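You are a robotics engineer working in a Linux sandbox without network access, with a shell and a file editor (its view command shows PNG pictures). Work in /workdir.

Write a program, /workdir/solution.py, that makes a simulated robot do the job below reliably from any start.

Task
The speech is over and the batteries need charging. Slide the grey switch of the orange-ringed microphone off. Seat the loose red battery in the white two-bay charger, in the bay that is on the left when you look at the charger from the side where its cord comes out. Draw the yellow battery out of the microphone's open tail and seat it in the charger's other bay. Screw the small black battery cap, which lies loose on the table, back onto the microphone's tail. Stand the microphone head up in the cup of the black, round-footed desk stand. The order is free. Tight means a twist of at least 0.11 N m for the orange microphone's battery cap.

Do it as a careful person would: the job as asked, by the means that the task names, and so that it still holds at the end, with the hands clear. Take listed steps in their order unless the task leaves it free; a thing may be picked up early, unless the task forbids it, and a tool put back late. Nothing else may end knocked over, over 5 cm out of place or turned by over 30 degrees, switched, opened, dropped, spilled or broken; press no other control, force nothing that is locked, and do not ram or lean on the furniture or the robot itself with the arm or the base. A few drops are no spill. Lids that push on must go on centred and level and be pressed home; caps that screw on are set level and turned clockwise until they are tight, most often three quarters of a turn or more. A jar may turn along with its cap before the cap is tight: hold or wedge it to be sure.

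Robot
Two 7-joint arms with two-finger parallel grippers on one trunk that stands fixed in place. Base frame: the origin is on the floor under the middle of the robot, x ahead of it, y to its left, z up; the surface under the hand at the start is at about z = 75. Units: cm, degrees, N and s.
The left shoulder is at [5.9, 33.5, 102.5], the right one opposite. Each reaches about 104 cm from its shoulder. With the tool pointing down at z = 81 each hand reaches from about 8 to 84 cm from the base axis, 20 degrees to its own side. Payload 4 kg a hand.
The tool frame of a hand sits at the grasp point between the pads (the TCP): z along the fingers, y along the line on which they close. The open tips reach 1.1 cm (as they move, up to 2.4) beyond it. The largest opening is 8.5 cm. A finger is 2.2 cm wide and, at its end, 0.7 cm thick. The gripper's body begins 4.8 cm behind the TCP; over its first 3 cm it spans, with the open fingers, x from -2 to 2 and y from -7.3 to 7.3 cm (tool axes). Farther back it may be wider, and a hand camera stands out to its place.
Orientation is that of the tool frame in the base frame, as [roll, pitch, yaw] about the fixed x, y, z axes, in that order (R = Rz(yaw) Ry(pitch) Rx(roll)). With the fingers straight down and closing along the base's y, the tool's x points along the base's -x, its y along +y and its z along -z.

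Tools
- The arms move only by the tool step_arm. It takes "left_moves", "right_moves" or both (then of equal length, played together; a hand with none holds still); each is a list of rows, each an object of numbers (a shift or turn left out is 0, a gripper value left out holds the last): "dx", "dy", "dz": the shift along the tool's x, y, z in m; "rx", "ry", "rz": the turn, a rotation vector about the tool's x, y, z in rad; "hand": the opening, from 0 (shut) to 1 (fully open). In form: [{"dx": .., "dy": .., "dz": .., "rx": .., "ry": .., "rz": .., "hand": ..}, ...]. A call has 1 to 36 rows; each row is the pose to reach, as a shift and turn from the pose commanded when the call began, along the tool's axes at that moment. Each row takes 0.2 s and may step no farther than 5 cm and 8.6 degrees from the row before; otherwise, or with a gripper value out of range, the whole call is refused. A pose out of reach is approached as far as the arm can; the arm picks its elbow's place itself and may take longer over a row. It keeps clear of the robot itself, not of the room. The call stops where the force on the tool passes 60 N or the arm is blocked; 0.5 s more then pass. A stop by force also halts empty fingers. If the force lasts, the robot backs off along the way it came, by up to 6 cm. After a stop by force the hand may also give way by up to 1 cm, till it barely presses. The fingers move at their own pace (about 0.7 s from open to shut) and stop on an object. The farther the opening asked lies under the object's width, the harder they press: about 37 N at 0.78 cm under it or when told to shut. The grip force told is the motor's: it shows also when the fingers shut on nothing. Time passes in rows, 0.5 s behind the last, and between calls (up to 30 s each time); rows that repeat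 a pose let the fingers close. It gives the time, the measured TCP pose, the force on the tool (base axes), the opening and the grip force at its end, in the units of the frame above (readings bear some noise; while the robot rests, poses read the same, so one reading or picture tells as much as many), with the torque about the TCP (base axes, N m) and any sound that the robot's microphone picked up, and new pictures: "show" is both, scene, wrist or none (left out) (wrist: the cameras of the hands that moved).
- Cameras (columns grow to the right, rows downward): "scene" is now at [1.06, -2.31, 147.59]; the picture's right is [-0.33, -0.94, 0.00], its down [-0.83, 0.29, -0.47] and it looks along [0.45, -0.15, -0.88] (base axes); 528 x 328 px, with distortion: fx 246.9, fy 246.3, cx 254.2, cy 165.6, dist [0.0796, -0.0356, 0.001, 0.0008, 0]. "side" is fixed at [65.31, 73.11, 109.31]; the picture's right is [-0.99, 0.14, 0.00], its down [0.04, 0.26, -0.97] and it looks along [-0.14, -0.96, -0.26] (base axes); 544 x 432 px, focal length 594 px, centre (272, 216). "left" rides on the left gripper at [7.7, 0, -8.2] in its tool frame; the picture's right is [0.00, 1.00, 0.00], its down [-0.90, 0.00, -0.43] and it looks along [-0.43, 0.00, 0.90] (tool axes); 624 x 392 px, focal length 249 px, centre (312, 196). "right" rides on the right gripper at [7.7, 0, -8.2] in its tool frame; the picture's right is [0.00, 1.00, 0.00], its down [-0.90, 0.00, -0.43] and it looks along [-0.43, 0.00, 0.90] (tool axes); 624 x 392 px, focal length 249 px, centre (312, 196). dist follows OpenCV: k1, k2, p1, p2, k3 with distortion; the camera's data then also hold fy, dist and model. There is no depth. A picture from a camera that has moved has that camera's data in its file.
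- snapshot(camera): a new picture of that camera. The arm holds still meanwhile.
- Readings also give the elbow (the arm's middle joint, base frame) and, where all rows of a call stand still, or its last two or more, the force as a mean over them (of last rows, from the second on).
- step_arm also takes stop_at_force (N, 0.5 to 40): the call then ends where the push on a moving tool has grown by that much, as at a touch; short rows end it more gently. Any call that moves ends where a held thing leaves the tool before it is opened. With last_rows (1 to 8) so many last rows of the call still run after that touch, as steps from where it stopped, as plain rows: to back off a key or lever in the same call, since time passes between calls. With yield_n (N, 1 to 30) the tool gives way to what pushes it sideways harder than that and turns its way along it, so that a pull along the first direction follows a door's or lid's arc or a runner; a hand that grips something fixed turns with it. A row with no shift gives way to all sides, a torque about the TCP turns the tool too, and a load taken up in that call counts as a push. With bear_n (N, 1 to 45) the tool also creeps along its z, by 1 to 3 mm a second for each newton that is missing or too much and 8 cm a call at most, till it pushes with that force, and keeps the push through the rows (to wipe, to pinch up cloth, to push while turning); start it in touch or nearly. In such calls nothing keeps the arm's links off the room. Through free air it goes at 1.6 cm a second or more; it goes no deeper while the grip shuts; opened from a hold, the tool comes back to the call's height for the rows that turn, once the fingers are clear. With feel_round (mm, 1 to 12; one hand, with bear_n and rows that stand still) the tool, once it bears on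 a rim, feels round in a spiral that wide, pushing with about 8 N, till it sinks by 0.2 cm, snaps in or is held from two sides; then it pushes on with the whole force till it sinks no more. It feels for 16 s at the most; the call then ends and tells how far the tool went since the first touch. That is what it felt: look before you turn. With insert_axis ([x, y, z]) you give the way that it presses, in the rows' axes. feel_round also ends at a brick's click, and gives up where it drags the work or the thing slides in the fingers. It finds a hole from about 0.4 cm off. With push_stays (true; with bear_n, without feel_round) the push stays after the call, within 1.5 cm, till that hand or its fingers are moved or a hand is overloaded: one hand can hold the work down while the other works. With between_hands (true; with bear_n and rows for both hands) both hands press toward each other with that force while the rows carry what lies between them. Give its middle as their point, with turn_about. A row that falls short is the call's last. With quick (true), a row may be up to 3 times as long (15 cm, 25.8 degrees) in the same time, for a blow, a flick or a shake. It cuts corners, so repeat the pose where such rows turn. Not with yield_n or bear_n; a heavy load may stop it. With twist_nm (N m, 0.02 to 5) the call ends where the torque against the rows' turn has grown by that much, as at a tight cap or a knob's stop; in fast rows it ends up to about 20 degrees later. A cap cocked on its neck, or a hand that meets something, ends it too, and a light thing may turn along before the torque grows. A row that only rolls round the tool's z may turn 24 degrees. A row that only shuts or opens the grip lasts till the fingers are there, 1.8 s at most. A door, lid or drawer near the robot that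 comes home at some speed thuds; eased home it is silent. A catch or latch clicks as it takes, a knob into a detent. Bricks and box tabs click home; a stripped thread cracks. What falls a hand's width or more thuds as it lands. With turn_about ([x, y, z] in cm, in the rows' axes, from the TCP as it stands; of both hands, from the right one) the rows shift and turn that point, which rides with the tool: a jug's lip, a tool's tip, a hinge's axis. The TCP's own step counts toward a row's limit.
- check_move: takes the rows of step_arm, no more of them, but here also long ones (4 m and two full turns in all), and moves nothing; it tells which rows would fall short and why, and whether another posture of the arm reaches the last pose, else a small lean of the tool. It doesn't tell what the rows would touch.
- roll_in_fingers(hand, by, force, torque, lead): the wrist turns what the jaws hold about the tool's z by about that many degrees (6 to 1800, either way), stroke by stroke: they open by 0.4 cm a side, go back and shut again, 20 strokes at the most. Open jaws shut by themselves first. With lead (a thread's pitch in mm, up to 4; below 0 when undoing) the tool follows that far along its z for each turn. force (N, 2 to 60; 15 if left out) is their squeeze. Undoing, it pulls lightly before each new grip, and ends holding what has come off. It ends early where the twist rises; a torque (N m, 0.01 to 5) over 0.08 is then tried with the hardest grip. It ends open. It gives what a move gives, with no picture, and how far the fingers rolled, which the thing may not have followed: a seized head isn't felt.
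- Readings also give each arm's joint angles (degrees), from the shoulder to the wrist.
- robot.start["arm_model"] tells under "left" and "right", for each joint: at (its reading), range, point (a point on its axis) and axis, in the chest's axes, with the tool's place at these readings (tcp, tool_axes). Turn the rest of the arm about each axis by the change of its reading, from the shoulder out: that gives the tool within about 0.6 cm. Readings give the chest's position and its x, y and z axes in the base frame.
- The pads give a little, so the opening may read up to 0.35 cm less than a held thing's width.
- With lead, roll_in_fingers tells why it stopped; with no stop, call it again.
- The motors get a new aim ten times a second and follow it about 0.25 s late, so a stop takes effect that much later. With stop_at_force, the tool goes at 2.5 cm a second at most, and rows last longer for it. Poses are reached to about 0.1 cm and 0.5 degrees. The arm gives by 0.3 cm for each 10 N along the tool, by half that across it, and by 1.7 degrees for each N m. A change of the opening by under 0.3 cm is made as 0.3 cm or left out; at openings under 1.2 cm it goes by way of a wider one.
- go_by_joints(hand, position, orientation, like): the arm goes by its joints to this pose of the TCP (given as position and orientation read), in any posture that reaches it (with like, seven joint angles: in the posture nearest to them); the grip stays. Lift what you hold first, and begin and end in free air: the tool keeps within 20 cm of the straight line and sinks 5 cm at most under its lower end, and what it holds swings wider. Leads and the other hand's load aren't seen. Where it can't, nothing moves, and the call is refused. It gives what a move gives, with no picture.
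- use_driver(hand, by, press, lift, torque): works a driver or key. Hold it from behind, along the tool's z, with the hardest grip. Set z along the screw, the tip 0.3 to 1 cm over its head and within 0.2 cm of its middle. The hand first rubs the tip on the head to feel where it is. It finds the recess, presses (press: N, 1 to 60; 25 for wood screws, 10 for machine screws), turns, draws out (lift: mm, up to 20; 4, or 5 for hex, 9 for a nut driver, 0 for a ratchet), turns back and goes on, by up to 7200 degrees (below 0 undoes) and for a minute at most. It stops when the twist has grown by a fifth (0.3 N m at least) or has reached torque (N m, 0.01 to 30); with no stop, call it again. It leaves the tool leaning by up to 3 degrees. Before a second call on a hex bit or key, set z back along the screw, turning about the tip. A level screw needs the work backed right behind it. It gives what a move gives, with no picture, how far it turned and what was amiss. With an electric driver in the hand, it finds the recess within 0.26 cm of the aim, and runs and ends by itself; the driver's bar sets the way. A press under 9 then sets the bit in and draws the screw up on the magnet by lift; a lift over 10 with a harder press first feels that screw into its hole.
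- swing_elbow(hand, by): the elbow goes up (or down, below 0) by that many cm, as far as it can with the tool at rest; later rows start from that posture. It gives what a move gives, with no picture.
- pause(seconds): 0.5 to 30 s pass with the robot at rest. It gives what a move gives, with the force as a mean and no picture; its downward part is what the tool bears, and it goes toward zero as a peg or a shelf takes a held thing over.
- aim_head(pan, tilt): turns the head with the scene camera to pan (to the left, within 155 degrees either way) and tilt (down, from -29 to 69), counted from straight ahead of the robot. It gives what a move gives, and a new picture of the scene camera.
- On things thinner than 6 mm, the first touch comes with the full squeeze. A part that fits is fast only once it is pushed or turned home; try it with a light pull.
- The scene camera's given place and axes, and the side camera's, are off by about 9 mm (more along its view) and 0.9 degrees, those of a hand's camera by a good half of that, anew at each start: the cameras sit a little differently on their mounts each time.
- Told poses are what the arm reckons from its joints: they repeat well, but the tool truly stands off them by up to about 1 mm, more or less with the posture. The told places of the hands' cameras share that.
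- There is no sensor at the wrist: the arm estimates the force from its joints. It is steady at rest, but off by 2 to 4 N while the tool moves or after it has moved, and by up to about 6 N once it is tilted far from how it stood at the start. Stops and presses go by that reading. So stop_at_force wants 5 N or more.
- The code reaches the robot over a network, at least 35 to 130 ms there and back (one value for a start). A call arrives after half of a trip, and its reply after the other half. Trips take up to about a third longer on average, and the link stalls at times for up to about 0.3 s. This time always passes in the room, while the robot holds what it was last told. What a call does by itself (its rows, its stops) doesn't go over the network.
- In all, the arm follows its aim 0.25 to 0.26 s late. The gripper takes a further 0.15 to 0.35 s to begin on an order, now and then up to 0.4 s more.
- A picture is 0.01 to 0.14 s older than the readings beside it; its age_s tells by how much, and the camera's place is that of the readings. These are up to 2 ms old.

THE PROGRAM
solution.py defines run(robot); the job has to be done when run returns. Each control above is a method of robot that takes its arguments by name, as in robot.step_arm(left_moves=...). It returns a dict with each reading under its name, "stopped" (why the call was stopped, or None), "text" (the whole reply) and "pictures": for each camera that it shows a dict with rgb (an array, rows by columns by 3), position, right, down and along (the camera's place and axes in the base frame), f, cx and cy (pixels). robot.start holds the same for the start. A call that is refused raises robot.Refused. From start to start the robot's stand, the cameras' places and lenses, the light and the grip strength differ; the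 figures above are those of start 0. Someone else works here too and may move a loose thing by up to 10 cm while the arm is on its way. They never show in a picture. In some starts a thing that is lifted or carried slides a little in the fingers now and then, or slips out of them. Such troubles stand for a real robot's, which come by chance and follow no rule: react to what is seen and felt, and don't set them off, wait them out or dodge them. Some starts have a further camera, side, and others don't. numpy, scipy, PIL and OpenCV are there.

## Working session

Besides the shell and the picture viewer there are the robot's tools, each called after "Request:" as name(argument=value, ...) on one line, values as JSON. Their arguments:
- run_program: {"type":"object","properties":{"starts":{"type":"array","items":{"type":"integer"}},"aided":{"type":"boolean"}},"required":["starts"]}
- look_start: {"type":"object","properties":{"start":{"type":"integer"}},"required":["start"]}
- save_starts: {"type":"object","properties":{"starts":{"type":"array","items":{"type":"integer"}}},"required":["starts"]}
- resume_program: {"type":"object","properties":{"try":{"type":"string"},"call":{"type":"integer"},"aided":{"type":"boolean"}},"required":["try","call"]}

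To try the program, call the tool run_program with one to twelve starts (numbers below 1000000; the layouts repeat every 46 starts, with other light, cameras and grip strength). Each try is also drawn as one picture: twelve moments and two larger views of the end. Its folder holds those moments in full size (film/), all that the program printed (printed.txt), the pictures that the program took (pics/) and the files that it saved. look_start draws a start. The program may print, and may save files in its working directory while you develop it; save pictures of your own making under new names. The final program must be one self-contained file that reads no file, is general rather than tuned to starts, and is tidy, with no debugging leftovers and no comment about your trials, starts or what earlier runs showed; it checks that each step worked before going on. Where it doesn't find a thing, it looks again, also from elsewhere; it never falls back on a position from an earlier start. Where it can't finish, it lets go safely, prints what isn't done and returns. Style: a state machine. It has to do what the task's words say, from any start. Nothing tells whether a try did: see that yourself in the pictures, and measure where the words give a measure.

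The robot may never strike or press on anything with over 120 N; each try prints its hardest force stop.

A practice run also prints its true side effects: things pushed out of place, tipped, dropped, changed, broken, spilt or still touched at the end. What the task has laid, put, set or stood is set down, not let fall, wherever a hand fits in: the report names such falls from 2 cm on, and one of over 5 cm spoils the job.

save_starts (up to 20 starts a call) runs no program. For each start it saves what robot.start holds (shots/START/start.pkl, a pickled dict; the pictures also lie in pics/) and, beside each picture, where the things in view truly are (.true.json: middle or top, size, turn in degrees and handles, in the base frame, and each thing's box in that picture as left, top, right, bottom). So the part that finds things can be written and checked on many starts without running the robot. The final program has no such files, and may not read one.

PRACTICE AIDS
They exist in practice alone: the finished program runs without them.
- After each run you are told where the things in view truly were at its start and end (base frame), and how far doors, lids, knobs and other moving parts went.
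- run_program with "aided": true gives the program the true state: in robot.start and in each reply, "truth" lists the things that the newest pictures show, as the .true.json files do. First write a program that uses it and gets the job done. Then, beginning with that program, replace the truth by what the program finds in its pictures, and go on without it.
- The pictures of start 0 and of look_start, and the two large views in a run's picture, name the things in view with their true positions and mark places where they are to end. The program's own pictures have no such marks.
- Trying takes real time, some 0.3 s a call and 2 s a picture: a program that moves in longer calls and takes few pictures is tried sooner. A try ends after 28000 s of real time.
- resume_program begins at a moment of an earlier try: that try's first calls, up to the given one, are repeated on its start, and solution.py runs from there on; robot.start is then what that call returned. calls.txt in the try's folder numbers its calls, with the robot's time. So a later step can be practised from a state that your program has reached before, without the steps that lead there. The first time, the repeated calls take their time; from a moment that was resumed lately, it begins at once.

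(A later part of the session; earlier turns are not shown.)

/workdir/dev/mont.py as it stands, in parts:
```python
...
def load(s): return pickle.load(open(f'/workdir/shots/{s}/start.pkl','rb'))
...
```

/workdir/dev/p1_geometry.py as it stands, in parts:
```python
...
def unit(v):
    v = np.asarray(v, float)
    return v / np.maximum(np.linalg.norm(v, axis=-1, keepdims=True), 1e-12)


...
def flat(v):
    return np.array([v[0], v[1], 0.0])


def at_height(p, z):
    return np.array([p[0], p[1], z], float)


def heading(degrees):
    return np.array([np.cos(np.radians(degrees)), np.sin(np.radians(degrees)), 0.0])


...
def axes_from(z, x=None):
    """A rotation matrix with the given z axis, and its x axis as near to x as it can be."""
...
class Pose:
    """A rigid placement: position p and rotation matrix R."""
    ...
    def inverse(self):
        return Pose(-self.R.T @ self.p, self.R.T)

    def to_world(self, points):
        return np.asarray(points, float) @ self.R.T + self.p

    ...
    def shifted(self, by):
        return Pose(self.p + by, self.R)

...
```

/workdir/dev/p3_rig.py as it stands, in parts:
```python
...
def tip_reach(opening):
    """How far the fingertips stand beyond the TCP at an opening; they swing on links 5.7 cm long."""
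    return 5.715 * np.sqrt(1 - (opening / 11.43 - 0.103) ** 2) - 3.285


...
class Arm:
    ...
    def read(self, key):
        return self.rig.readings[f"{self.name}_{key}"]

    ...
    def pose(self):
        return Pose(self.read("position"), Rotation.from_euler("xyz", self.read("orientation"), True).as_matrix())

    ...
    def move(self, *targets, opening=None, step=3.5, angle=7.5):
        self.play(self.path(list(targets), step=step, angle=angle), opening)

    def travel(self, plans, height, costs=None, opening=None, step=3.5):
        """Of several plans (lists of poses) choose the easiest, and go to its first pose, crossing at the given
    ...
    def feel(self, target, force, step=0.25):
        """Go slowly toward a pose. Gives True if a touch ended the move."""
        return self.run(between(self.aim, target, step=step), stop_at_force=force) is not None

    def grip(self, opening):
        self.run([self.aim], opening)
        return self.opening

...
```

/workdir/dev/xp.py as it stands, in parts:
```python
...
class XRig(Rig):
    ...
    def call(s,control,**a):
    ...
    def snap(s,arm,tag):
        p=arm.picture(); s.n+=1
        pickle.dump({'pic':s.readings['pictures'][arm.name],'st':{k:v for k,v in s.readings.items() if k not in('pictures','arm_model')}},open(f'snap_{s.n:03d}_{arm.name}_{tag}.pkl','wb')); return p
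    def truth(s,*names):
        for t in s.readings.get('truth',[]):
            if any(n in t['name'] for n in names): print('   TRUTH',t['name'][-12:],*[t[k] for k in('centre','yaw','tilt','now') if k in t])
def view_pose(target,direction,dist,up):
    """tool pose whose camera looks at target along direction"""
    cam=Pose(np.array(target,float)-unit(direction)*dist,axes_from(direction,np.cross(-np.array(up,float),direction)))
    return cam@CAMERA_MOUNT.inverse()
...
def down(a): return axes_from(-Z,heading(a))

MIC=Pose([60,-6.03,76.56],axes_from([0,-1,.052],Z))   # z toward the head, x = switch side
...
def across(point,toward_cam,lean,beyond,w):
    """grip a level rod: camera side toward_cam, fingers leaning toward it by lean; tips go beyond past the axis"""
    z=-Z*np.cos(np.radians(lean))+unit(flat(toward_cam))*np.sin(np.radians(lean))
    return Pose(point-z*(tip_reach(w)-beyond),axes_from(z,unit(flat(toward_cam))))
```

```bash
cd /workdir; cat dev/xp.py dev/m.py dev/fake.py; ls runs/012_start0 runs/012_start0/pics
```

```text
# experiment helpers
import pickle
for f in ('p1_geometry','p2_kinematics','p3_rig'): exec(open(f'/workdir/dev/{f}.py').read())
np.set_printoptions(precision=2,suppress=True,linewidth=170)
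class XRig(Rig):
    n=0
    def __init__(s,robot):
        if 'arm_model' not in robot.start:
            robot.start['arm_model']=pickle.load(open('/workdir/shots/0/start.pkl','rb'))['arm_model']
        super().__init__(robot); s.k=0
    def call(s,control,**a):
        try: r=super().call(control,**a); s.k+=1
        except Setback as e: print('REFUSED',e); raise
        if control=='check_move':
            if 'short' in r['text']: print('check',len(list(a.values())[0]),r['text'][:400])
        elif control!='snapshot':
            hs=[h for h in('left','right') if h+'_moves' in a or a.get('hand')==h] or ['left','right']
            std=('clock','left_','right_','chest','head pan','left joints','right joints')
            extra=[l[:260] for l in r['text'].split('\n') if not l.startswith(std) and l and l!=r['stopped']]
            opts={k:v for k,v in a.items() if not k.endswith('moves') and k not in('position','orientation','like','hand')}
            for h in hs: print(f"#{s.k} t={r['clock']} {control} {opts or ''} {h} p={r[h+'_position']} o={r[h+'_orientation']} F={r[h+'_wrist_force']} w={r[h+'_grip_width']} g={r[h+'_gripper_force']} q={np.round(r[h+'_joint angles']).astype(int).tolist()}",(r['stopped'] or '')[:90],extra or '')
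        return r
    def snap(s,arm,tag):
        p=arm.picture(); s.n+=1
        pickle.dump({'pic':s.readings['pictures'][arm.name],'st':{k:v for k,v in s.readings.items() if k not in('pictures','arm_model')}},open(f'snap_{s.n:03d}_{arm.name}_{tag}.pkl','wb')); return p
    def truth(s,*names):
        for t in s.readings.get('truth',[]):
            if any(n in t['name'] for n in names): print('   TRUTH',t['name'][-12:],*[t[k] for k in('centre','yaw','tilt','now') if k in t])
def view_pose(target,direction,dist,up):
    """tool pose whose camera looks at target along direction"""
    cam=Pose(np.array(target,float)-unit(direction)*dist,axes_from(direction,np.cross(-np.array(up,float),direction)))
    return cam@CAMERA_MOUNT.inverse()
def jump(arm,plan,safe=92): arm.travel([plan],safe)
def down(a): return axes_from(-Z,heading(a))

MIC=Pose([60,-6.03,76.56],axes_from([0,-1,.052],Z))   # z toward the head, x = switch side
def ms(s,h=0): return MIC.to_world([h,0,s])
def across(point,toward_cam,lean,beyond,w):
    """grip a level rod: camera side toward_cam, fingers leaning toward it by lean; tips go beyond past the axis"""
    z=-Z*np.cos(np.radians(lean))+unit(flat(toward_cam))*np.sin(np.radians(lean))
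    return Pose(point-z*(tip_reach(w)-beyond),axes_from(z,unit(flat(toward_cam))))
#!/usr/bin/env python3
# montage: m.py out cols scale file[:x0,y0,x1,y1] ...
import sys,cv2,numpy as np,pickle
def rd(f):
    crop=None
    if ':' in f: f,c=f.split(':'); crop=list(map(int,c.split(',')))
    import glob; f=sorted(glob.glob(f))[0]
    if f.endswith('.pkl'): im=pickle.load(open(f,'rb'))['pic']['rgb'][:,:,::-1]
    else: im=cv2.imread(f)
    if crop: im=im[crop[1]:crop[3],crop[0]:crop[2]]
    return np.ascontiguousarray(im),f.split('/')[-1]
def montage(ims,cols,names=None):
    h=max(i.shape[0] for i in ims); w=max(i.shape[1] for i in ims); rows=-(-len(ims)//cols)
    M=np.zeros((rows*h,cols*w,3),np.uint8)
    for k,i in enumerate(ims):
        y,x=k//cols*h,k%cols*w; M[y:y+i.shape[0],x:x+i.shape[1]]=i
        if names: cv2.putText(M,names[k],(x+3,y+14),0,.45,(0,255,255),1)
    return M
if __name__=='__main__':
    out,cols,sc=sys.argv[1],int(sys.argv[2]),float(sys.argv[3])
    L=[rd(f) for f in sys.argv[4:]]
    cv2.imwrite('/workdir/out/'+out,montage([cv2.resize(i,None,fx=sc,fy=sc,interpolation=cv2.INTER_CUBIC if sc>1 else cv2.INTER_AREA) for i,_ in L],cols,[n for _,n in L]))
# kinematic stand-in robot for offline dry runs
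import pickle,copy
exec(open('/workdir/dev/xp.py').read())
class Fake:
    class Refused(Exception): pass
    def __init__(s,k=0):
        s.start=pickle.load(open(f'/workdir/shots/{k}/start.pkl','rb')); s.st=copy.deepcopy(s.start)
        chest=Pose(s.st['chest position'],np.array(s.st['chest axes']).T)
        s.K={h:Kinematics(s.st['arm_model'][h],chest) for h in('left','right')}
    def check_move(s,**k): return {'text':'ok'}
    def step_arm(s,**k):
        for h in('left','right'):
            rows=k.get(h+'_moves')
            if not rows: continue
            P=Pose(s.st[h+'_position'],Rotation.from_euler('xyz',s.st[h+'_orientation'],True).as_matrix()); q=np.array([s.st[h+'_joint angles']],float)
            for r in rows:
                T=P.nudged(np.array([r['dx']*100,r['dy']*100,r['dz']*100,r['rx'],r['ry'],r['rz']])); q,c=s.K[h].solve(q,T,6)
                if 'hand' in r: s.st[h+'_grip_width']=r['hand']*8.5
            s.st[h+'_position']=T.p.round(2).tolist(); s.st[h+'_orientation']=Rotation.from_matrix(T.R).as_euler('xyz',True).round(2).tolist(); s.st[h+'_joint angles']=q[0].tolist()
        return dict(s.st,text='')
    def __getattr__(s,n): return lambda **k: dict(s.st,text='',pictures=s.start['pictures'])
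if __name__=='__main__':
    import os,runpy; os.makedirs('/tmp/fk',exist_ok=True); os.chdir('/tmp/fk'); runpy.run_path('/workdir/solution.py')['run'](Fake())
runs/012_start0:
calls.txt
film
film.png
pics
printed.txt
snap_001_left_cap0.pkl
snap_002_left_cap1.pkl
snap_003_left_cap2.pkl
snap_004_left_cap3.pkl
snap_005_left_cap4.pkl
snap_006_right_m0.pkl
snap_007_right_m1.pkl
snap_008_right_m2.pkl
snap_009_left_n0.pkl
snap_010_left_n1.pkl
snap_011_right_n1.pkl
snap_012_left_n2.pkl
snap_013_right_n2.pkl
snap_014_right_n3.pkl
snap_015_left_n3.pkl
solution.py

runs/012_start0/pics:
079_right.json
079_right.png
084_left.json
084_left.png
087_left.json
087_left.png
093_left.json
093_left.png
097_left.json
097_left.png
102_left.json
102_left.png
109_right.json
109_right.png
111_right.json
111_right.png
115_right.json
115_right.png
118_left.json
118_left.png
121_left.json
121_left.png
122_right.json
122_right.png
126_left.json
126_left.png
127_right.json
127_right.png
138_right.json
138_right.png
139_left.json
139_left.png
```

```bash
cd /workdir; python3 dev/m.py a.png 3 0.8 runs/012_start0/snap_00{1,2,4,5,6,8,9}* runs/012_start0/snap_01*; cut -c1-250 runs/012_start0/printed.txt | tail -50; tail -5 runs/012_start0/calls.txt | cut -c1-200
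```

```text
#3 t=77.8 step_arm  left p=[69.64, -1.75, 82.97] o=[180.0, -20.1, -29.3] F=[0.3, 1.4, 0.7] w=5.47 g=0.1 q=[31, 54, 6, 64, -8, 42, 6]  
#5 t=79.5 step_arm  left p=[69.59, -1.73, 78.92] o=[180.0, -20.0, -29.3] F=[0.1, 0.7, 0.2] w=5.47 g=0.0 q=[31, 57, 5, 66, -8, 37, 6]  
#6 t=81.2 step_arm  left p=[69.59, -1.79, 78.99] o=[180.0, -20.1, -28.9] F=[0.7, 0.9, -0.1] w=3.24 g=35.9 q=[31, 57, 6, 66, -8, 37, 5]  
#8 t=84.9 step_arm  left p=[53.05, -0.72, 79.34] o=[180.0, -20.1, -28.8] F=[0.6, 0.9, 1.2] w=3.24 g=35.9 q=[42, 42, 7, 101, -6, 17, -3]  
#9 t=86.2 step_arm {'stop_at_force': 5} left p=[53.13, -0.78, 78.84] o=[179.9, -20.3, -28.8] F=[-0.4, 1.1, 5.0] w=3.24 g=36.0 q=[41, 43, 7, 101, -6, 16, -2]  
#10 t=87.6 step_arm  left p=[53.1, -0.75, 78.62] o=[179.9, -19.8, -28.8] F=[-0.1, 1.2, 1.9] w=5.56 g=0.0 q=[41, 43, 7, 100, -6, 17, -2]  
#11 t=88.6 step_arm  left p=[53.06, -0.77, 83.96] o=[179.8, -19.8, -28.8] F=[0.3, 2.0, 0.7] w=5.56 g=0.0 q=[43, 38, 10, 99, -8, 24, -1]  
   TRUTH  battery cap [53.5, -0.9, 76.8] 178.0 0
#14 t=91.3 step_arm  left p=[53.48, -0.98, 83.09] o=[179.9, -0.1, 0.1] F=[1.1, -0.9, 0.2] w=5.56 g=0.0 q=[44, 49, 17, 73, -15, 60, -25]  
#16 t=92.8 step_arm  left p=[53.52, -1.01, 79.1] o=[-180.0, -0.1, 0.0] F=[0.5, 0.2, 0.7] w=5.56 g=0.1 q=[44, 52, 16, 75, -16, 55, -25]  
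#17 t=94.7 step_arm  left p=[53.51, -1.01, 79.12] o=[179.9, -0.1, 0.0] F=[0.3, 0.0, 0.7] w=3.28 g=36.9 q=[44, 52, 16, 75, -16, 55, -25]  
#18 t=96.5 step_arm  left p=[53.5, -1.02, 87.23] o=[179.9, -0.1, 0.0] F=[0.6, 1.1, -0.4] w=3.24 g=36.3 q=[44, 46, 17, 71, -14, 65, -26]  
   TRUTH  battery cap [53.5, -1.0, 85.2] 179.0 0
#20 t=98.7 step_arm  left p=[51.96, 18.08, 100.08] o=[179.9, -0.1, 0.0] F=[-0.6, 0.2, -0.8] w=3.24 g=36.1 q=[31, 26, 21, 82, -10, 73, -10]  
#22 t=100.8 step_arm  right p=[60.08, -13.44, 82.95] o=[180.0, 2.9, 89.7] F=[-0.2, 0.3, 1.1] w=5.99 g=0.0 q=[12, 50, -17, 73, 18, 61, 57]  
#23 t=102.6 step_arm  right p=[60.1, -13.44, 77.89] o=[-180.0, 2.8, 89.7] F=[0.3, -0.6, 1.1] w=5.99 g=0.0 q=[13, 54, -16, 75, 19, 55, 56]  
#24 t=104.5 step_arm  right p=[60.07, -13.44, 77.94] o=[-180.0, 2.8, 89.7] F=[0.1, -0.3, 1.4] w=3.53 g=36.3 q=[13, 54, -16, 75, 19, 55, 56]  
#26 t=106.2 step_arm  right p=[60.06, -13.43, 82.89] o=[-180.0, 2.7, 89.7] F=[0.6, -0.7, -1.9] w=3.53 g=36.6 q=[12, 50, -17, 73, 18, 61, 57]  
   TRUTH d microphone [60.1, -16.2, 82.0] -7.0 93
#28 t=111.3 step_arm  right p=[58.53, -9.27, 92.01] o=[168.9, -56.6, 72.8] F=[-0.1, -0.6, -1.4] w=3.53 g=36.0 q=[-38, 58, -65, 115, -7, -2, 79]  
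#29 t=112.9 step_arm  right p=[58.08, -8.08, 91.97] o=[-179.9, -75.0, 60.0] F=[0.9, -0.3, -1.1] w=3.53 g=36.2 q=[-45, 84, -76, 120, 0, -13, 88]  
   TRUTH d microphone [58.2, -7.8, 89.1] 37.0 15
neck [59.45 -5.48 98.99] [-0.13 -0.22 -0.97] mid [58.13 -7.78 89.08]
#32 t=115.8 step_arm  left p=[56.08, -6.19, 107.1] o=[172.0, 12.9, 28.1] F=[1.2, 1.2, -0.3] w=3.24 g=36.3 q=[35, 50, 18, 26, -30, 105, -60]  
#34 t=117.4 step_arm  left p=[60.11, -4.41, 103.98] o=[172.0, 12.9, 28.0] F=[-1.1, 0.8, 0.6] w=3.24 g=36.4 q=[30, 57, 17, 18, -30, 107, -58]  
   TRUTH d microphone [58.2, -7.8, 89.1] 37.0 15
   TRUTH  battery cap [59.9, -4.7, 102.4] -152.0 15
#37 t=122.6 step_arm {'stop_at_force': 5} left p=[59.88, -4.83, 101.8] o=[172.1, 12.9, 28.1] F=[-0.2, -0.3, -0.3] w=3.24 g=36.3 q=[32, 55, 17, 26, -30, 101, -56]  
#38 t=123.8 step_arm {'stop_at_force': 5} left p=[59.81, -4.89, 101.54] o=[172.1, 12.8, 28.1] F=[-0.3, -0.3, 0.7] w=3.24 g=35.4 q=[32, 55, 17, 27, -30, 100, -56]  
gap -1.4843300048773425
   TRUTH d microphone [58.2, -7.8, 89.1] 37.0 15
   TRUTH  battery cap [59.6, -5.2, 100.1] -152.0 15
#41 t=126.3 step_arm {'bear_n': 5, 'twist_nm': 0.1} left p=[59.76, -4.91, 101.46] o=[166.8, 7.0, -1.6] F=[0.7, 2.0, 4.1] w=3.24 g=35.7 q=[31, 54, 13, 28, -26, 99, -26]  
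gap -1.5725574244688838 [-0.31, -0.04, -0.01] [-0.17, -0.21, 0.23] [58.03, -8.03, 91.88]
#42 t=128.1 step_arm {'bear_n': 5, 'twist_nm': 0.1} left p=[59.82, -4.94, 101.39] o=[165.0, -0.4, -30.8] F=[1.0, 1.8, 4.9] w=3.24 g=36.7 q=[30, 55, 9, 27, -23, 99, 2]  
gap -1.6391319769972967 [-0.26, 0.0, -0.07] [-0.39, -0.08, -0.09] [58.07, -8.04, 91.88]
#43 t=129.1 step_arm {'bear_n': 5, 'twist_nm': 0.1} left p=[59.76, -4.97, 101.4] o=[165.2, -1.3, -33.9] F=[-0.2, 1.0, 0.9] w=3.24 g=36.5 q=[30, 54, 8, 28, -22, 99, 6] stopped in row 2 (left hand): the torque grew by the amount asked; the commanded po
gap -1.643961606128737 [-0.15, 0.0, -0.05] [-0.24, -0.22, 0.05] [58.04, -8.01, 91.87]
#44 t=130.9 step_arm {'bear_n': 5, 'twist_nm': 0.1} left p=[59.72, -5.0, 101.24] o=[167.8, -8.4, -63.1] F=[1.2, 1.4, 5.3] w=3.24 g=35.6 q=[29, 54, 4, 28, -18, 98, 35]  
gap -1.810410435278309 [-0.16, 0.05, -0.05] [-0.36, -0.11, 0.05] [58.01, -8.05, 91.72]
#45 t=133.1 step_arm {'bear_n': 5, 'twist_nm': 0.1} left p=[59.72, -4.97, 101.24] o=[173.4, -13.5, -93.0] F=[0.4, 1.1, 3.8] w=3.24 g=35.5 q=[28, 55, 0, 27, -15, 98, 63]  
gap -1.8036861192370486 [-0.1, 0.03, -0.01] [-0.33, -0.08, -0.16] [57.99, -8.02, 91.75]
#46 t=135.3 step_arm {'bear_n': 5, 'twist_nm': 0.1} left p=[59.75, -4.96, 101.24] o=[-179.0, -15.2, -123.8] F=[0.0, 1.9, 4.4] w=3.24 g=36.0 q=[27, 55, -5, 27, -11, 98, 92]  
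gap -1.7975623948800905 [-0.15, -0.18, 0.1] [-0.27, -0.03, -0.08] [58.02, -8.04, 91.81]
#47 t=137.1 step_arm {'bear_n': 5, 'twist_nm': 0.1} left p=[59.77, -4.97, 101.19] o=[-171.5, -12.6, -154.7] F=[-1.2, 1.5, 3.8] w=3.24 g=35.7 q=[26, 56, -9, 26, -8, 98, 121]  
gap -1.8455119344239357 [-0.16, -0.18, 0.02] [-0.3, 0.18, -0.07] [58.04, -8.05, 91.78]
#48 t=139.1 step_arm {'bear_n': 5, 'twist_nm': 0.1} left p=[59.76, -4.91, 101.17] o=[-166.9, -8.0, -178.7] F=[-0.3, 0.5, 0.3] w=3.24 g=35.6 q=[25, 55, -13, 27, -5, 97, 145] stopped in row 6 (left hand): the torque grew by the amount asked; the comman
gap -1.852675914092706 [-0.19, 0.04, -0.02] [-0.34, -0.03, 0.1] [58.05, -8.05, 91.79]
   TRUTH d microphone [58.2, -7.8, 88.9] 37.0 15
   TRUTH  battery cap [59.6, -5.2, 99.7] 1.0 15
111 135.3 s step_arm
112 137.1 s step_arm
113 139.1 s step_arm
114 139.2 s snapshot
115 139.3 s snapshot
```

View /workdir/out/a.png

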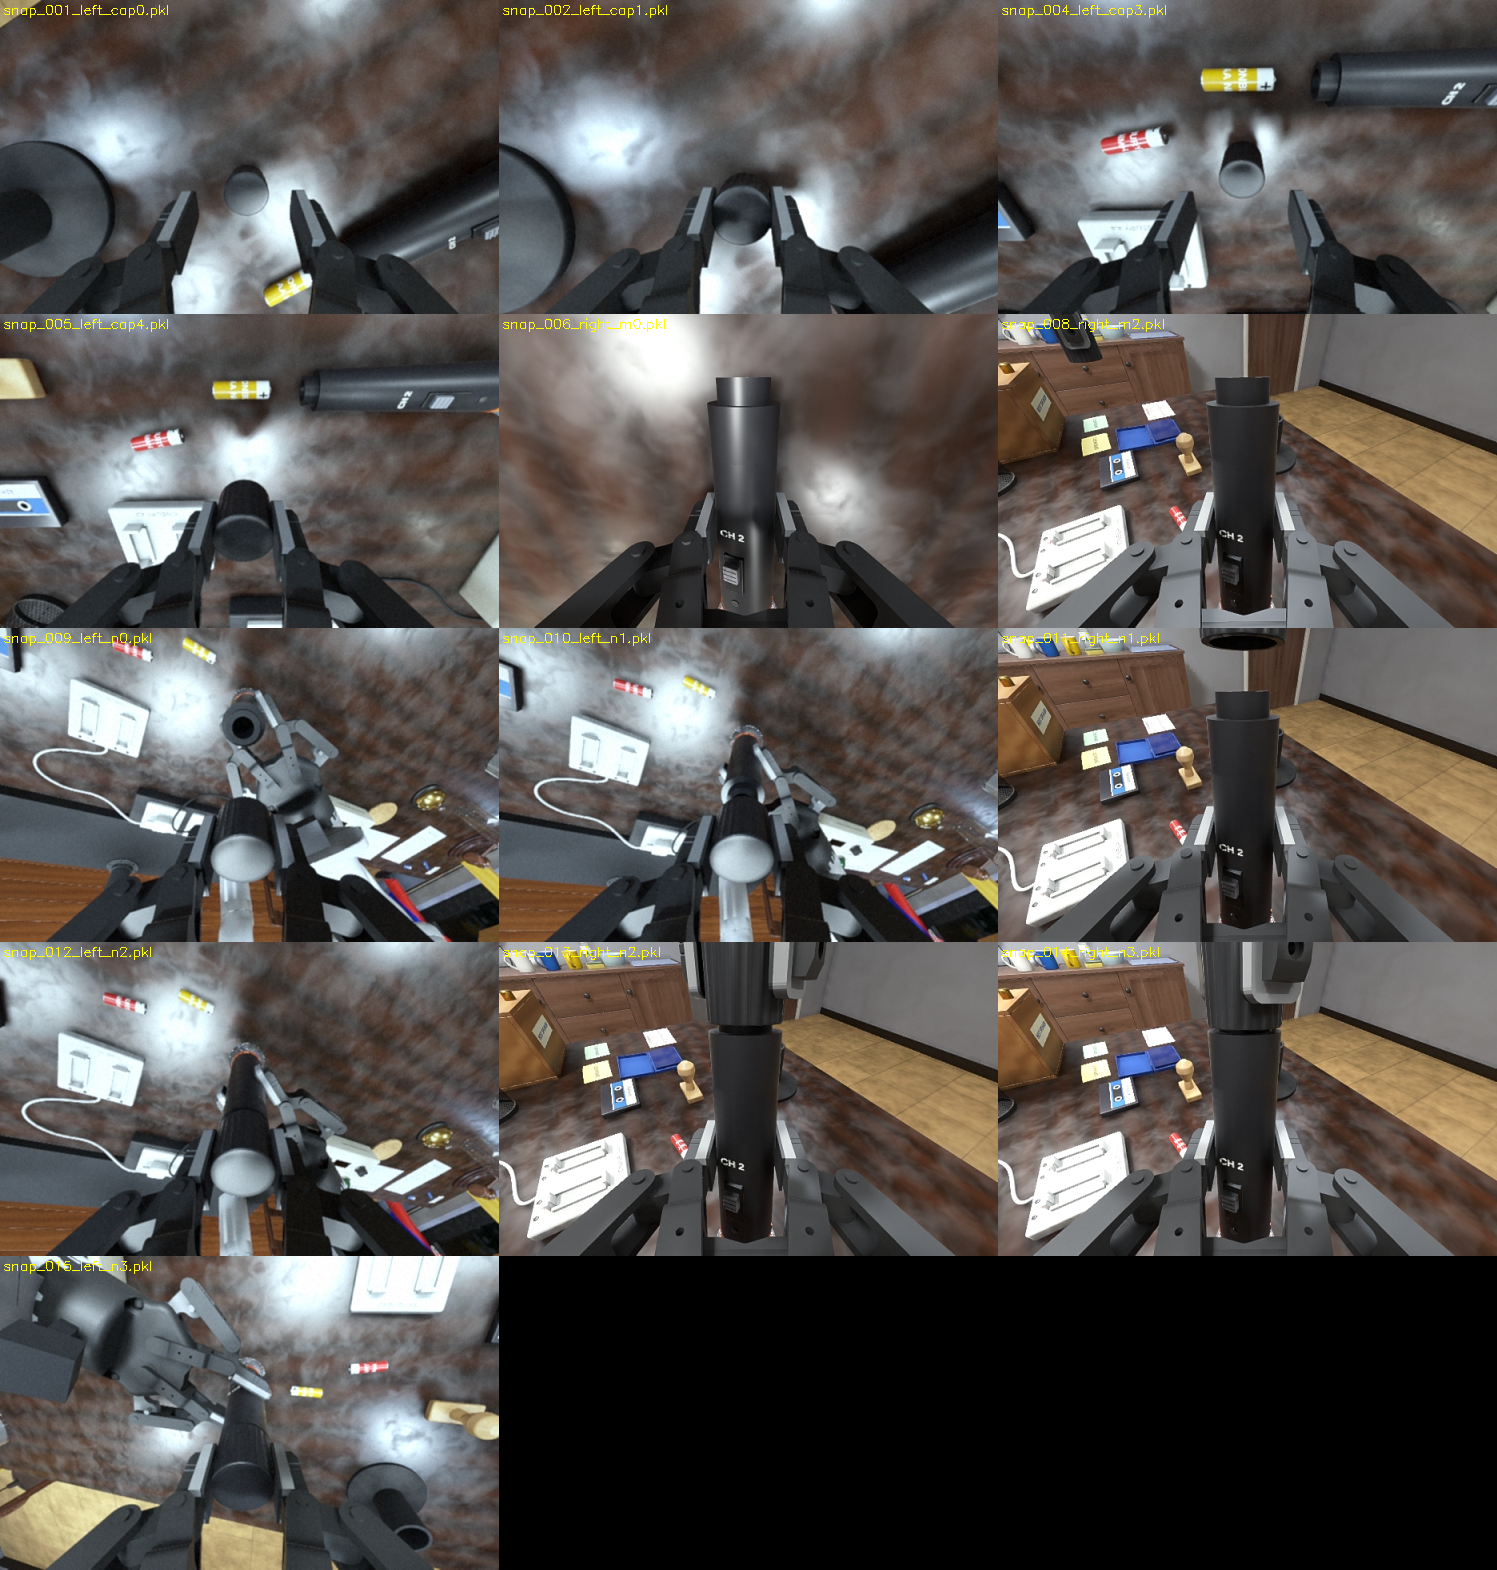

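```bash
cd /workdir; cat > solution.py <<'EOF'
exec(open('/workdir/dev/xp.py').read())
def run(robot):
    g=XRig(robot); L,R=g.left,g.right
    for i in range(3):
        r=g.call('roll_in_fingers',hand='left',by=360,force=30,torque=0.2,lead=3)
        print({k:v for k,v in r.items() if k not in ('pictures','truth','text') and not k.startswith(('left','right','chest'))})
        L.aim=L.pose
        g.snap(R,f't{i}'); g.truth('cap','ringed')
        if r['stopped'] or 'tight' in r['text'] or 'twist' in r['text']: break
    L.move(L.aim.shifted(-6*L.aim.z),opening=6)
    g.snap(R,'done'); g.snap(L,'done'); g.truth('cap','ringed')
    L.move(L.aim.at([45,30,105]))
    M=MIC.shifted([0,0.05,0]); H=Pose(M.to_world([0,0,7.5]),axes_from(-M.x,-M.z)); H=H.shifted(-H.z*(tip_reach(3.6)-1.3)); rel=H.inverse()@M
    plans=[]
    for az in (20,30,40,50):
        T=Pose([77,15,77+2.8],axes_from(Z,-heading(az)))@rel.inverse()
        plans.append([T.shifted(12*Z-heading(az)*14),T.shifted(10*Z),T])
    i=R.travel(plans,95); print('plan',i); T=plans[i][-1]
    g.snap(R,'s0'); R.move(T.shifted(10*Z)); g.snap(R,'s1');g.truth('cap','ringed')
    R.move(T.shifted(1.5*Z),step=1); R.feel(T.shifted(-1*Z),5); g.snap(R,'s2'); g.truth('cap','ringed')
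    R.grip(6); R.move(R.aim.shifted(-6*R.aim.z)); g.snap(R,'s3'); g.truth('cap','ringed')
EOF
python3 dev/fake.py | cut -c1-200 | tail -12
```

```text
{'stopped': None, 'clock': 0.0, 'head pan, tilt': [-19.1, 61.9], 'arm_model': {'left': {'at': [-8.54, 13.7, -37.97, 89.0, 8.49, 80.25, 149.96], 'range': [[-175.0, 175.0], [-126.0, 126.0], [-175.0, 175
#7 t=0.0 step_arm  left p=[41.88, 18.97, 113.27] o=[180.0, 0.0, 179.9] F=[0.0, 0.0, 0.0] w=6.0 g=0.0 q=[-16, 15, -50, 79, 11, 92, 147]  
#10 t=0.0 step_arm  left p=[45.0, 30.0, 105.0] o=[180.0, 0.0, 179.9] F=[0.0, 0.0, 0.0] w=6.0 g=0.0 q=[-46, 31, -79, 91, 30, 84, 144]  
#12 t=0.0 step_arm  right p=[55.92, -8.92, 102.76] o=[166.13, -32.86, 54.46] F=[0.0, 0.0, 0.0] w=8.51 g=0.1 q=[-2, 17, -32, 104, 16, 27, 12]  
#13 t=0.0 step_arm  right p=[61.16, 1.71, 100.52] o=[-110.33, 18.16, -66.6] F=[0.0, 0.0, 0.0] w=8.51 g=0.1 q=[6, 38, -39, 121, -20, -49, -76]  
#14 t=0.0 step_arm  right p=[64.02, 7.51, 99.3] o=[-30.11, 89.99, -0.12] F=[0.0, 0.0, 0.0] w=8.51 g=0.1 q=[3, 68, -56, 114, -1, -80, -130]  
plan 1
#16 t=0.0 step_arm  right p=[76.15, 14.51, 97.3] o=[-30.11, 89.99, -0.12] F=[0.0, 0.0, 0.0] w=8.51 g=0.1 q=[10, 73, -50, 85, 0, -59, -133]  
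#18 t=0.0 step_arm  right p=[76.15, 14.51, 88.8] o=[-30.11, 89.99, -0.12] F=[0.0, 0.0, 0.0] w=8.51 g=0.1 q=[14, 80, -42, 82, 6, -64, -141]  
#19 t=0.0 step_arm {'stop_at_force': 5} right p=[76.15, 14.51, 86.3] o=[-30.11, 89.99, -0.12] F=[0.0, 0.0, 0.0] w=8.51 g=0.1 q=[15, 82, -40, 80, 7, -65, -143]  
#21 t=0.0 step_arm  right p=[76.15, 14.51, 86.3] o=[-30.11, 89.99, -0.12] F=[0.0, 0.0, 0.0] w=6.0 g=0.1 q=[15, 82, -40, 80, 7, -65, -143]  
#22 t=0.0 step_arm  right p=[70.95, 11.51, 86.3] o=[-30.11, 89.99, -0.12] F=[0.0, 0.0, 0.0] w=6.0 g=0.1 q=[13, 80, -40, 93, 8, -75, -142]  
```

Request:
resume_program(try="012_start0", call=115, aided=true)

```text
start 0: the program crashed; ended at 174 s after 4 calls; force stops 0; side effects: guest mic is still touched; picture: runs/013_start0/film.png
truly, at the start (base frame, cm): orange microphone switch middle [60.0, -16.9, 79.3], slid to 1.0 (shut 0.0, open 1.0); rechargeable cell middle [55.4, 7.5, 75.7], turned -170.0 degrees; right charger bay top [43.0, 11.7, 76.8], turned 90.0 degrees; rechargeable cell middle [60.0, -7.0, 76.6], turned -90.0 degrees; left charger bay top [43.0, 6.3, 76.8], turned 90.0 degrees; orange-ringed microphone middle [60.0, -16.3, 77.1], turned -90.0 degrees; cup of the desk stand top [77.0, 15.0, 77.0], turned 180.0 degrees; reset key middle [41.0, -36.2, 80.8], slid to -0.0 (shut 0.0, open 0.2); timer power switch middle [45.9, -36.6, 77.5], slid to 0.0 (shut 0.0, open 1.2); cell charger middle [43.0, 9.0, 76.5], turned 90.0 degrees; applause cassette middle [48.2, 26.0, 75.6], turned -90.0 degrees; start and stop key middle [41.0, -40.8, 80.8], slid to -0.0 (shut 0.0, open 0.2); pen pot middle [27.0, 32.0, 79.9], turned 180.0 degrees; charger cord middle [28.2, 11.3, 76.5]; rubber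 stamp middle [61.0, 20.0, 78.8], turned -90.0 degrees; timer plug middle [25.0, -15.0, 79.2], turned 180.0 degrees
truly, at the end (base frame, cm): orange microphone switch middle [56.5, -9.0, 89.4], slid to 0.0 (shut 0.0, open 1.0); rechargeable cell middle [55.4, 7.5, 75.7], turned -170.0 degrees; right charger bay top [43.0, 11.7, 76.8], turned 90.0 degrees; rechargeable cell middle [59.9, -0.8, 75.7], turned 0.0 degrees; left charger bay top [43.0, 6.3, 76.8], turned 90.0 degrees; orange-ringed microphone middle [58.2, -7.9, 88.6], turned 34.0 degrees; cup of the desk stand top [77.0, 15.0, 77.0], turned 180.0 degrees; orange microphone's battery cap middle [59.5, -5.4, 99.3], turned -153.0 degrees; cell charger middle [43.0, 9.0, 76.5], turned 90.0 degrees; rubber stamp middle [61.0, 20.0, 78.8], turned -90.0 degrees; microphone desk stand middle [77.0, 15.0, 79.7], turned 180.0 degrees; timer power switch middle [45.9, -36.6, 77.5], slid to 0.0 (shut 0.0, open 1.2); reset key middle [41.0, -36.2, 80.8], slid to -0.0 (shut 0.0, open 0.2); charger plug middle [25.0, -5.0, 79.2], turned 180.0 degrees; timer plug middle [25.0, -15.0, 79.2], turned 180.0 degrees; timer cord middle [29.0, -24.9, 76.5]
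truly, parts that move: orange microphone switch slides from 0 (shut) to 10 (open) mm: 10 at the start, -0 to 10 on the way, 0 at the end; reset key slides from 0 (shut) to 2 (open) mm: -0 at the start, -0 to -0 on the way, -0 at the end; timer power switch slides from 0 (shut) to 12 (open) mm: 0 at the start, 0 to 0 on the way, 0 at the end; start and stop key slides from 0 (shut) to 2 (open) mm: -0 at the start, -0 to -0 on the way, -0 at the end; ink pad lid turns from 0 (shut) to 175 (open) degrees: 175 at the start, 175 to 175 on the way, 175 at the end
#1 t=167.5 roll_in_fingers {'by': 360, 'force': 30, 'torque': 0.2, 'lead': 3} left p=[59.91, -4.85, 101.94] o=[172.7, -13.2, -92.0] F=[0.0, 0.2, -0.7] w=4.88 g=0.0 q=[27, 56, -6, 23, -10, 101, 61] the twist at the wrist rose to the torque asked for ['fingers rolled: 176.0', 'strokes: 3', 'stopped: the twist at the wrist rose to the torque asked for']
{'stopped': 'the twist at the wrist rose to the torque asked for', 'clock': 167.5, 'head pan, tilt': [-19.1, 61.9], 'fingers rolled': 176.0, 'strokes': 3}
   TRUTH d microphone [58.2, -7.9, 88.6] 34.0 15
   TRUTH  battery cap [59.6, -5.4, 99.3] -153.0 15
#3 t=172.9 step_arm  left p=[60.62, -3.8, 106.52] o=[173.8, -13.9, -91.8] F=[-0.1, 0.3, -1.0] w=5.96 g=0.0 q=[29, 62, 84, 2, -100, 117, 58]  ['left hand out of reach, approached as far as the arm can: row 2 (row 2: joint 4, 6 at its end (1 is at the shoulder); short by 1.2 cm and 2.0 degrees)']
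#4 t=174.4 step_arm  left p=[60.69, -3.7, 107.19] o=[174.5, -14.1, -91.9] F=[-0.7, 0.0, -1.2] w=5.96 g=0.0 q=[29, 61, 84, 2, -100, 117, 58]  ['left hand out of reach, approached as far as the arm can: row 3 (row 3: joint 4, 6 at its end (1 is at the shoulder); short by 0.6 cm and 2.0 degrees)']
Traceback (most recent call last):
  File "solution.py", line 10, in run
    L.move(L.aim.shifted(-6*L.aim.z),opening=6)
    ~~~~~~^^^^^^^^^^^^^^^^^^^^^^^^^^^^^^^^^^^^^
  File "<string>", line 118, in move
  File "<string>", line 115, in play
<run_path>.Setback: the left arm did not get to its pose (out of reach)
```

```bash
cd /workdir; tail -5 runs/013_start0/calls.txt; cat > solution.py <<'EOF'
exec(open('/workdir/dev/xp.py').read())
def run(robot):
    g=XRig(robot); L,R=g.left,g.right
    print(R.pose.p, R.opening)
    L.move(L.aim.shifted(-3.6*L.aim.z),opening=6)
    g.snap(R,'done'); g.snap(L,'done'); g.truth('cap','ringed')
    L.move(L.aim.shifted([-10,10,0]),L.aim.at([35,30,105]))
    M=MIC.shifted([0,0.05,0]); H=Pose(M.to_world([0,0,7.5]),axes_from(-M.x,-M.z)); H=H.shifted(-H.z*(tip_reach(3.6)-1.3)); rel=H.inverse()@M
    plans=[]
    for az in (20,30,40,50):
        T=Pose([77,15,77+2.8],axes_from(Z,-heading(az)))@rel.inverse()
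        plans.append([T.shifted(12*Z-heading(az)*14),T.shifted(10*Z),T])
    i=R.travel(plans,95); print('plan',i); T=plans[i][-1]
    g.snap(R,'s0'); R.move(T.shifted(10*Z)); g.snap(R,'s1');g.truth('cap','ringed')
    R.move(T.shifted(7*Z),step=1); g.snap(R,'s1'); R.feel(T.shifted(-1*Z),6); g.snap(R,'s2'); g.truth('cap','ringed')
    R.grip(6); R.move(R.aim.shifted(-6*R.aim.z)); g.snap(R,'s3'); g.truth('cap','ringed')
EOF
```

```text
115 139.1 s snapshot
116 167.5 s roll_in_fingers
117 167.6 s snapshot
118 172.9 s step_arm
119 174.4 s step_arm
```

Request:
resume_program(try="013_start0", call=117, aided=true)

```text
start 0: the program ran to its end; ended at 196 s after 18 calls; force stops 0; side effects: none; picture: runs/014_start0/film.png
truly, at the start (base frame, cm): orange microphone switch middle [60.0, -16.9, 79.3], slid to 1.0 (shut 0.0, open 1.0); rechargeable cell middle [55.4, 7.5, 75.7], turned -170.0 degrees; right charger bay top [43.0, 11.7, 76.8], turned 90.0 degrees; rechargeable cell middle [60.0, -7.0, 76.6], turned -90.0 degrees; left charger bay top [43.0, 6.3, 76.8], turned 90.0 degrees; orange-ringed microphone middle [60.0, -16.3, 77.1], turned -90.0 degrees; cup of the desk stand top [77.0, 15.0, 77.0], turned 180.0 degrees; reset key middle [41.0, -36.2, 80.8], slid to -0.0 (shut 0.0, open 0.2); timer power switch middle [45.9, -36.6, 77.5], slid to 0.0 (shut 0.0, open 1.2); cell charger middle [43.0, 9.0, 76.5], turned 90.0 degrees; applause cassette middle [48.2, 26.0, 75.6], turned -90.0 degrees; start and stop key middle [41.0, -40.8, 80.8], slid to -0.0 (shut 0.0, open 0.2); pen pot middle [27.0, 32.0, 79.9], turned 180.0 degrees; charger cord middle [28.2, 11.3, 76.5]; rubber stamp middle [61.0, 20.0, 78.8], turned -90.0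 degrees; timer plug middle [25.0, -15.0, 79.2], turned 180.0 degrees
truly, at the end (base frame, cm): orange microphone switch middle [75.8, 13.2, 89.6], slid to -0.0 (shut 0.0, open 1.0); rechargeable cell middle [55.4, 7.5, 75.7], turned -170.0 degrees; right charger bay top [43.0, 11.7, 76.8], turned 90.0 degrees; rechargeable cell middle [59.9, -0.8, 75.7], turned 0.0 degrees; left charger bay top [43.0, 6.3, 76.8], turned 90.0 degrees; orange-ringed microphone middle [77.0, 15.0, 89.9], turned 57.0 degrees; cup of the desk stand top [77.0, 15.0, 77.0], turned 180.0 degrees; orange microphone's battery cap middle [77.0, 15.0, 78.8], turned -117.0 degrees; microphone desk stand middle [77.0, 15.0, 79.8], turned 180.0 degrees; rubber stamp middle [61.0, 20.0, 78.8], turned -90.0 degrees; ballot box lid middle [30.1, 50.0, 89.5], turned to -0.0 degrees (shut 0.0, open 105.0); pen pot middle [27.0, 32.0, 79.9], turned 180.0 degrees; applause cassette middle [48.2, 26.0, 75.6], turned -90.0 degrees; ink pad middle [59.6, 37.0, 75.7], turned 180.0 degrees; cell charger middle [43.0, 9.0, 76.5], turned 90.0 degrees; ballot box middle [30.0, 50.0, 82.0], turned 90.0 degrees
truly, parts that move: orange microphone switch slides from 0 (shut) to 10 (open) mm: 10 at the start, 0 to 10 on the way, -0 at the end; reset key slides from 0 (shut) to 2 (open) mm: -0 at the start, -0 to -0 on the way, -0 at the end; timer power switch slides from 0 (shut) to 12 (open) mm: 0 at the start, 0 to 0 on the way, 0 at the end; start and stop key slides from 0 (shut) to 2 (open) mm: -0 at the start, -0 to -0 on the way, -0 at the end; ballot box lid turns from 0 (shut) to 105 (open) degrees: -0 at the start, -0 to -0 on the way, -0 at the end
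[58.06 -8.11 91.48] 3.53
#1 t=170.7 step_arm  left p=[60.35, -4.03, 105.35] o=[172.9, -13.3, -92.3] F=[-0.1, -0.1, -0.9] w=5.96 g=0.0 q=[27, 64, -52, 2, 35, 114, 58]  
   TRUTH d microphone [58.2, -7.9, 88.6] 34.0 15
   TRUTH  battery cap [59.5, -5.4, 99.3] -153.0 15
#4 t=174.7 step_arm  left p=[34.98, 30.07, 104.99] o=[173.0, -13.3, -92.3] F=[-0.6, 1.8, -0.5] w=5.96 g=0.1 q=[-70, 26, -89, 102, 11, 81, 72]  
#6 t=180.1 step_arm  right p=[62.07, 2.26, 97.84] o=[-96.2, 28.6, -53.3] F=[0.8, -0.4, -2.4] w=3.53 g=36.3 q=[-17, 110, -104, 122, -6, -66, -2]  
#7 t=182.7 step_arm  right p=[64.05, 7.53, 99.3] o=[-69.1, 90.0, -39.2] F=[2.0, -1.1, -1.5] w=3.53 g=36.8 q=[-3, 109, -101, 114, 10, -78, -72]  
plan 1
#9 t=184.4 step_arm  right p=[76.15, 14.52, 97.25] o=[79.9, 90.0, 109.8] F=[1.4, -0.3, -1.5] w=3.53 g=36.3 q=[4, 107, -102, 85, 11, -56, -77]  
   TRUTH d microphone [76.9, 15.0, 99.9] 55.0 180
   TRUTH  battery cap [76.9, 14.9, 88.8] -118.0 180
#11 t=185.7 step_arm  right p=[76.16, 14.48, 94.17] o=[-80.2, 90.0, -50.3] F=[0.3, -0.1, -1.4] w=3.53 g=37.1 q=[4, 110, -102, 84, 15, -54, -78]  
#13 t=191.0 step_arm {'stop_at_force': 6} right p=[76.14, 14.45, 88.7] o=[80.6, 90.0, 110.5] F=[0.4, -1.5, -0.8] w=3.53 g=36.9 q=[3, 111, -94, 81, 21, -54, -89]  
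#14 t=193.1 step_arm {'stop_at_force': 6} right p=[76.14, 14.48, 87.69] o=[120.5, 90.0, 150.4] F=[0.5, 0.7, 0.8] w=3.53 g=37.0 q=[3, 112, -94, 80, 23, -53, -90] stopped in row 8 (right hand): the force on the tool changed by as much as was asked; the  
   TRUTH d microphone [76.9, 15.0, 89.9] 57.0 180
   TRUTH  battery cap [77.0, 15.0, 78.8] -117.0 180
#16 t=194.6 step_arm  right p=[76.14, 14.48, 87.69] o=[120.3, 90.0, 150.2] F=[0.2, 0.3, 1.1] w=6.05 g=0.0 q=[3, 112, -94, 80, 23, -53, -90]  
#17 t=195.6 step_arm  right p=[70.96, 11.44, 87.68] o=[115.1, 90.0, 145.0] F=[0.4, 0.6, 1.0] w=6.05 g=0.0 q=[-2, 111, -86, 94, 22, -63, -92]  
   TRUTH d microphone [77.0, 15.0, 89.9] 57.0 180
   TRUTH  battery cap [77.0, 15.0, 78.8] -117.0 180
```

```bash
cd /workdir
ls runs/014_start0/*.pkl; python3 dev/m.py a.png 3 0.8 runs/014_start0/snap_00{1,3,4,5,6,7}*; python3 - <<'EOF'
import json,pickle
d=pickle.load(open('/workdir/runs/014_start0/snap_004_right_s1.pkl','rb'))
for t in d['st']['truth']:
    if any(k in t['name'] for k in('ringed','cap','stand','rechar')): print(t)
print({k:v for k,v in d['pic'].items() if k!='rgb'})
EOF
```

```text
runs/014_start0/snap_001_right_done.pkl
runs/014_start0/snap_002_left_done.pkl
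runs/014_start0/snap_003_right_s0.pkl
runs/014_start0/snap_004_right_s1.pkl
runs/014_start0/snap_005_right_s1.pkl
runs/014_start0/snap_006_right_s2.pkl
runs/014_start0/snap_007_right_s3.pkl
{'name': 'rechargeable cell', 'centre': [55.4, 7.5, 75.7], 'size': [1.4, 1.4, 5.0], 'yaw': -170.0, 'tilt': 90, 'foot_top_z': [74.9, 76.5]}
{'name': 'rechargeable cell', 'centre': [59.9, -0.8, 75.7], 'size': [1.4, 1.4, 5.0], 'yaw': 0.0, 'tilt': 90, 'foot_top_z': [74.7, 76.7]}
{'name': 'orange-ringed microphone', 'centre': [76.9, 15.0, 99.9], 'size': [5.0, 5.0, 20.5], 'yaw': 55.0, 'tilt': 180, 'foot_top_z': [89.6, 110.1]}
{'name': 'cup of the desk stand', 'top': [77.0, 15.0, 77.0], 'size': [3.9, 3.9], 'yaw': 180.0}
{'name': "orange microphone's battery cap", 'centre': [76.9, 14.9, 88.8], 'size': [3.3, 3.3, 3.6], 'yaw': -118.0, 'tilt': 180, 'foot_top_z': [87.0, 90.6]}
{'name': 'microphone desk stand', 'centre': [77.0, 15.0, 79.7], 'size': [12.4, 12.4, 9.5], 'yaw': 180.0, 'tilt': 0, 'foot_top_z': [75.0, 84.5]}
{'position': array([69.13, 10.3 , 89.57]), 'right': array([-0.4994,  0.8664, -0.0031]), 'down': array([-0.3741, -0.2125,  0.9027]), 'along': array([0.7814, 0.452 , 0.4302]), 'f': 249.3, 'cx': 312.0, 'cy': 196.0, 'age_s': 0.023}
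```

View /workdir/out/a.png

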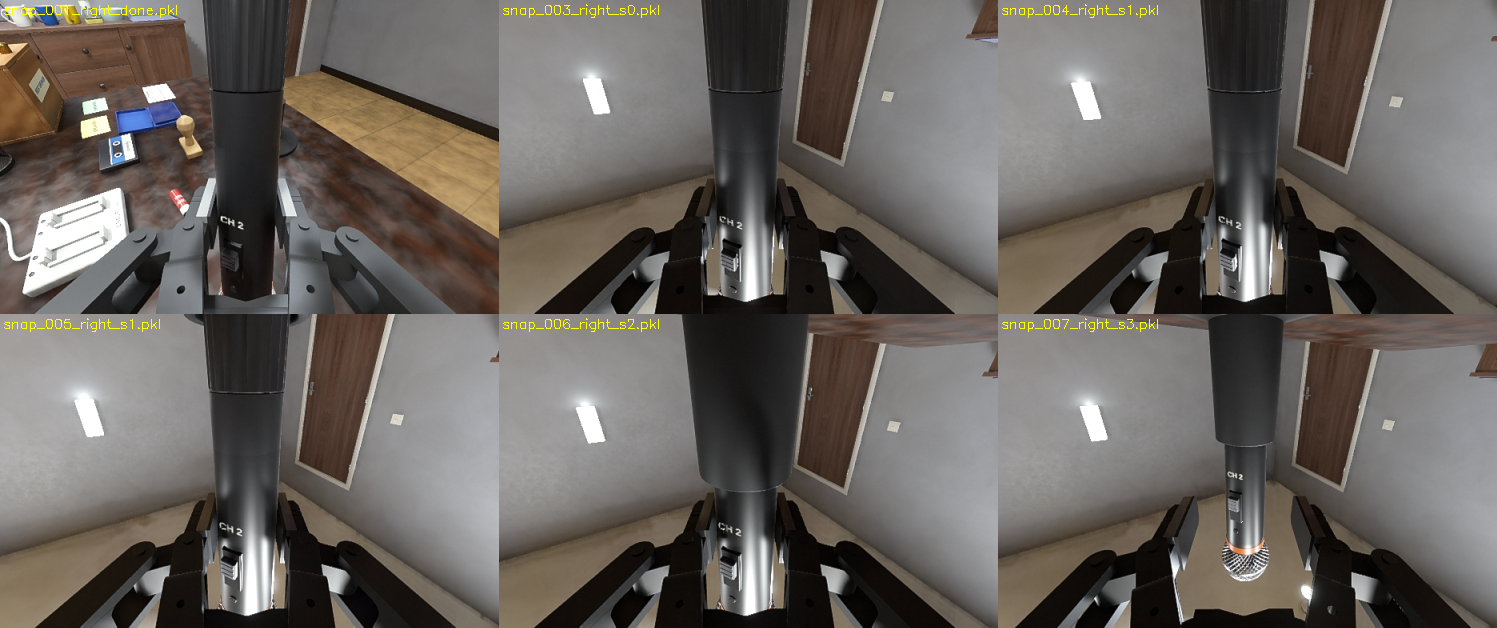

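```bash
cd /workdir; cat > solution.py <<'EOF'
exec(open('/workdir/dev/xp.py').read())
def run(robot):
    g=XRig(robot); L,R=g.left,g.right
    T={}
    def note():
        for t in g.readings.get('truth',[]):
            n=t['name']
            if n=='rechargeable cell' and t['centre'][2]<76: n='red'
            T[n]=np.array(t.get('centre',t.get('top')),float)
    note(); home={a.name:a.pose for a in (L,R)}
    for a,s in ((L,1),(R,-1)):
        o=R if a is L else L
        o.move(o.aim.at([35,-s*35,108]))
        for x,y,h,z in ((48,10,-110,108),(54,6,-45,104),(72,6,-10,108),(56,16,50,104)):
            a.travel([[view_pose([x,s*y,75],-Z,z-75,heading(s*h))]],95); g.snap(a,'survey'); note()
    R.move(R.aim.at([35,-35,108]))
    def hover(a,plans,tag,w):
        try:
            a.travel([[p] for p in plans],90,opening=w); g.snap(a,tag)
        except Setback as e: print('NO',tag)
    c=T['cell charger']
    hover(L,[Pose(at_height(c,88)+[3,0,0],down(180))],'charger',8.5)
    hover(L,[Pose(at_height(c,85)+[5,0,0],down(180))],'chargershut',1.4)
    hover(L,[Pose(at_height(T['red'],82),down(-80))],'red',4)
    cap=T["orange microphone's battery cap"]; u=unit(flat(cap-L.kinematics.shoulder))
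    hover(L,[across(at_height(cap,82.6),u,l,0.9,3.3) for l in (20,30,40)],'cap',6)
    st=T['microphone desk stand']; u=unit(flat(st-L.kinematics.shoulder))
    hover(L,[view_pose(at_height(st,81),-Z*np.cos(l)+u*np.sin(l),24,u) for l in (.3,.5,.7)],'stand',8.5)
    m=T['orange-ringed microphone']
    hover(L,[across(m+[0,6.7,4.5],-Y,40,0.9,3.4)],'tail',6)
    L.move(L.aim.at([40,30,105]))
    hover(R,[across(m+[0,-3.3,6],Y,20,1,3.8)],'body',6.5)
    hover(R,[across(m+[0,2.7,6],Y,0,1,3.8)],'body2',6.5)
    pickle.dump(T,open('truth.pkl','wb'))
EOF
python3 - <<'EOF'
import json,glob
print([t['name'] for t in json.load(open('/workdir/shots/0/pics/000_scene.true.json'))] if isinstance(json.load(open('/workdir/shots/0/pics/000_scene.true.json')),list) else 'dict')
EOF
```

```text
dict
```

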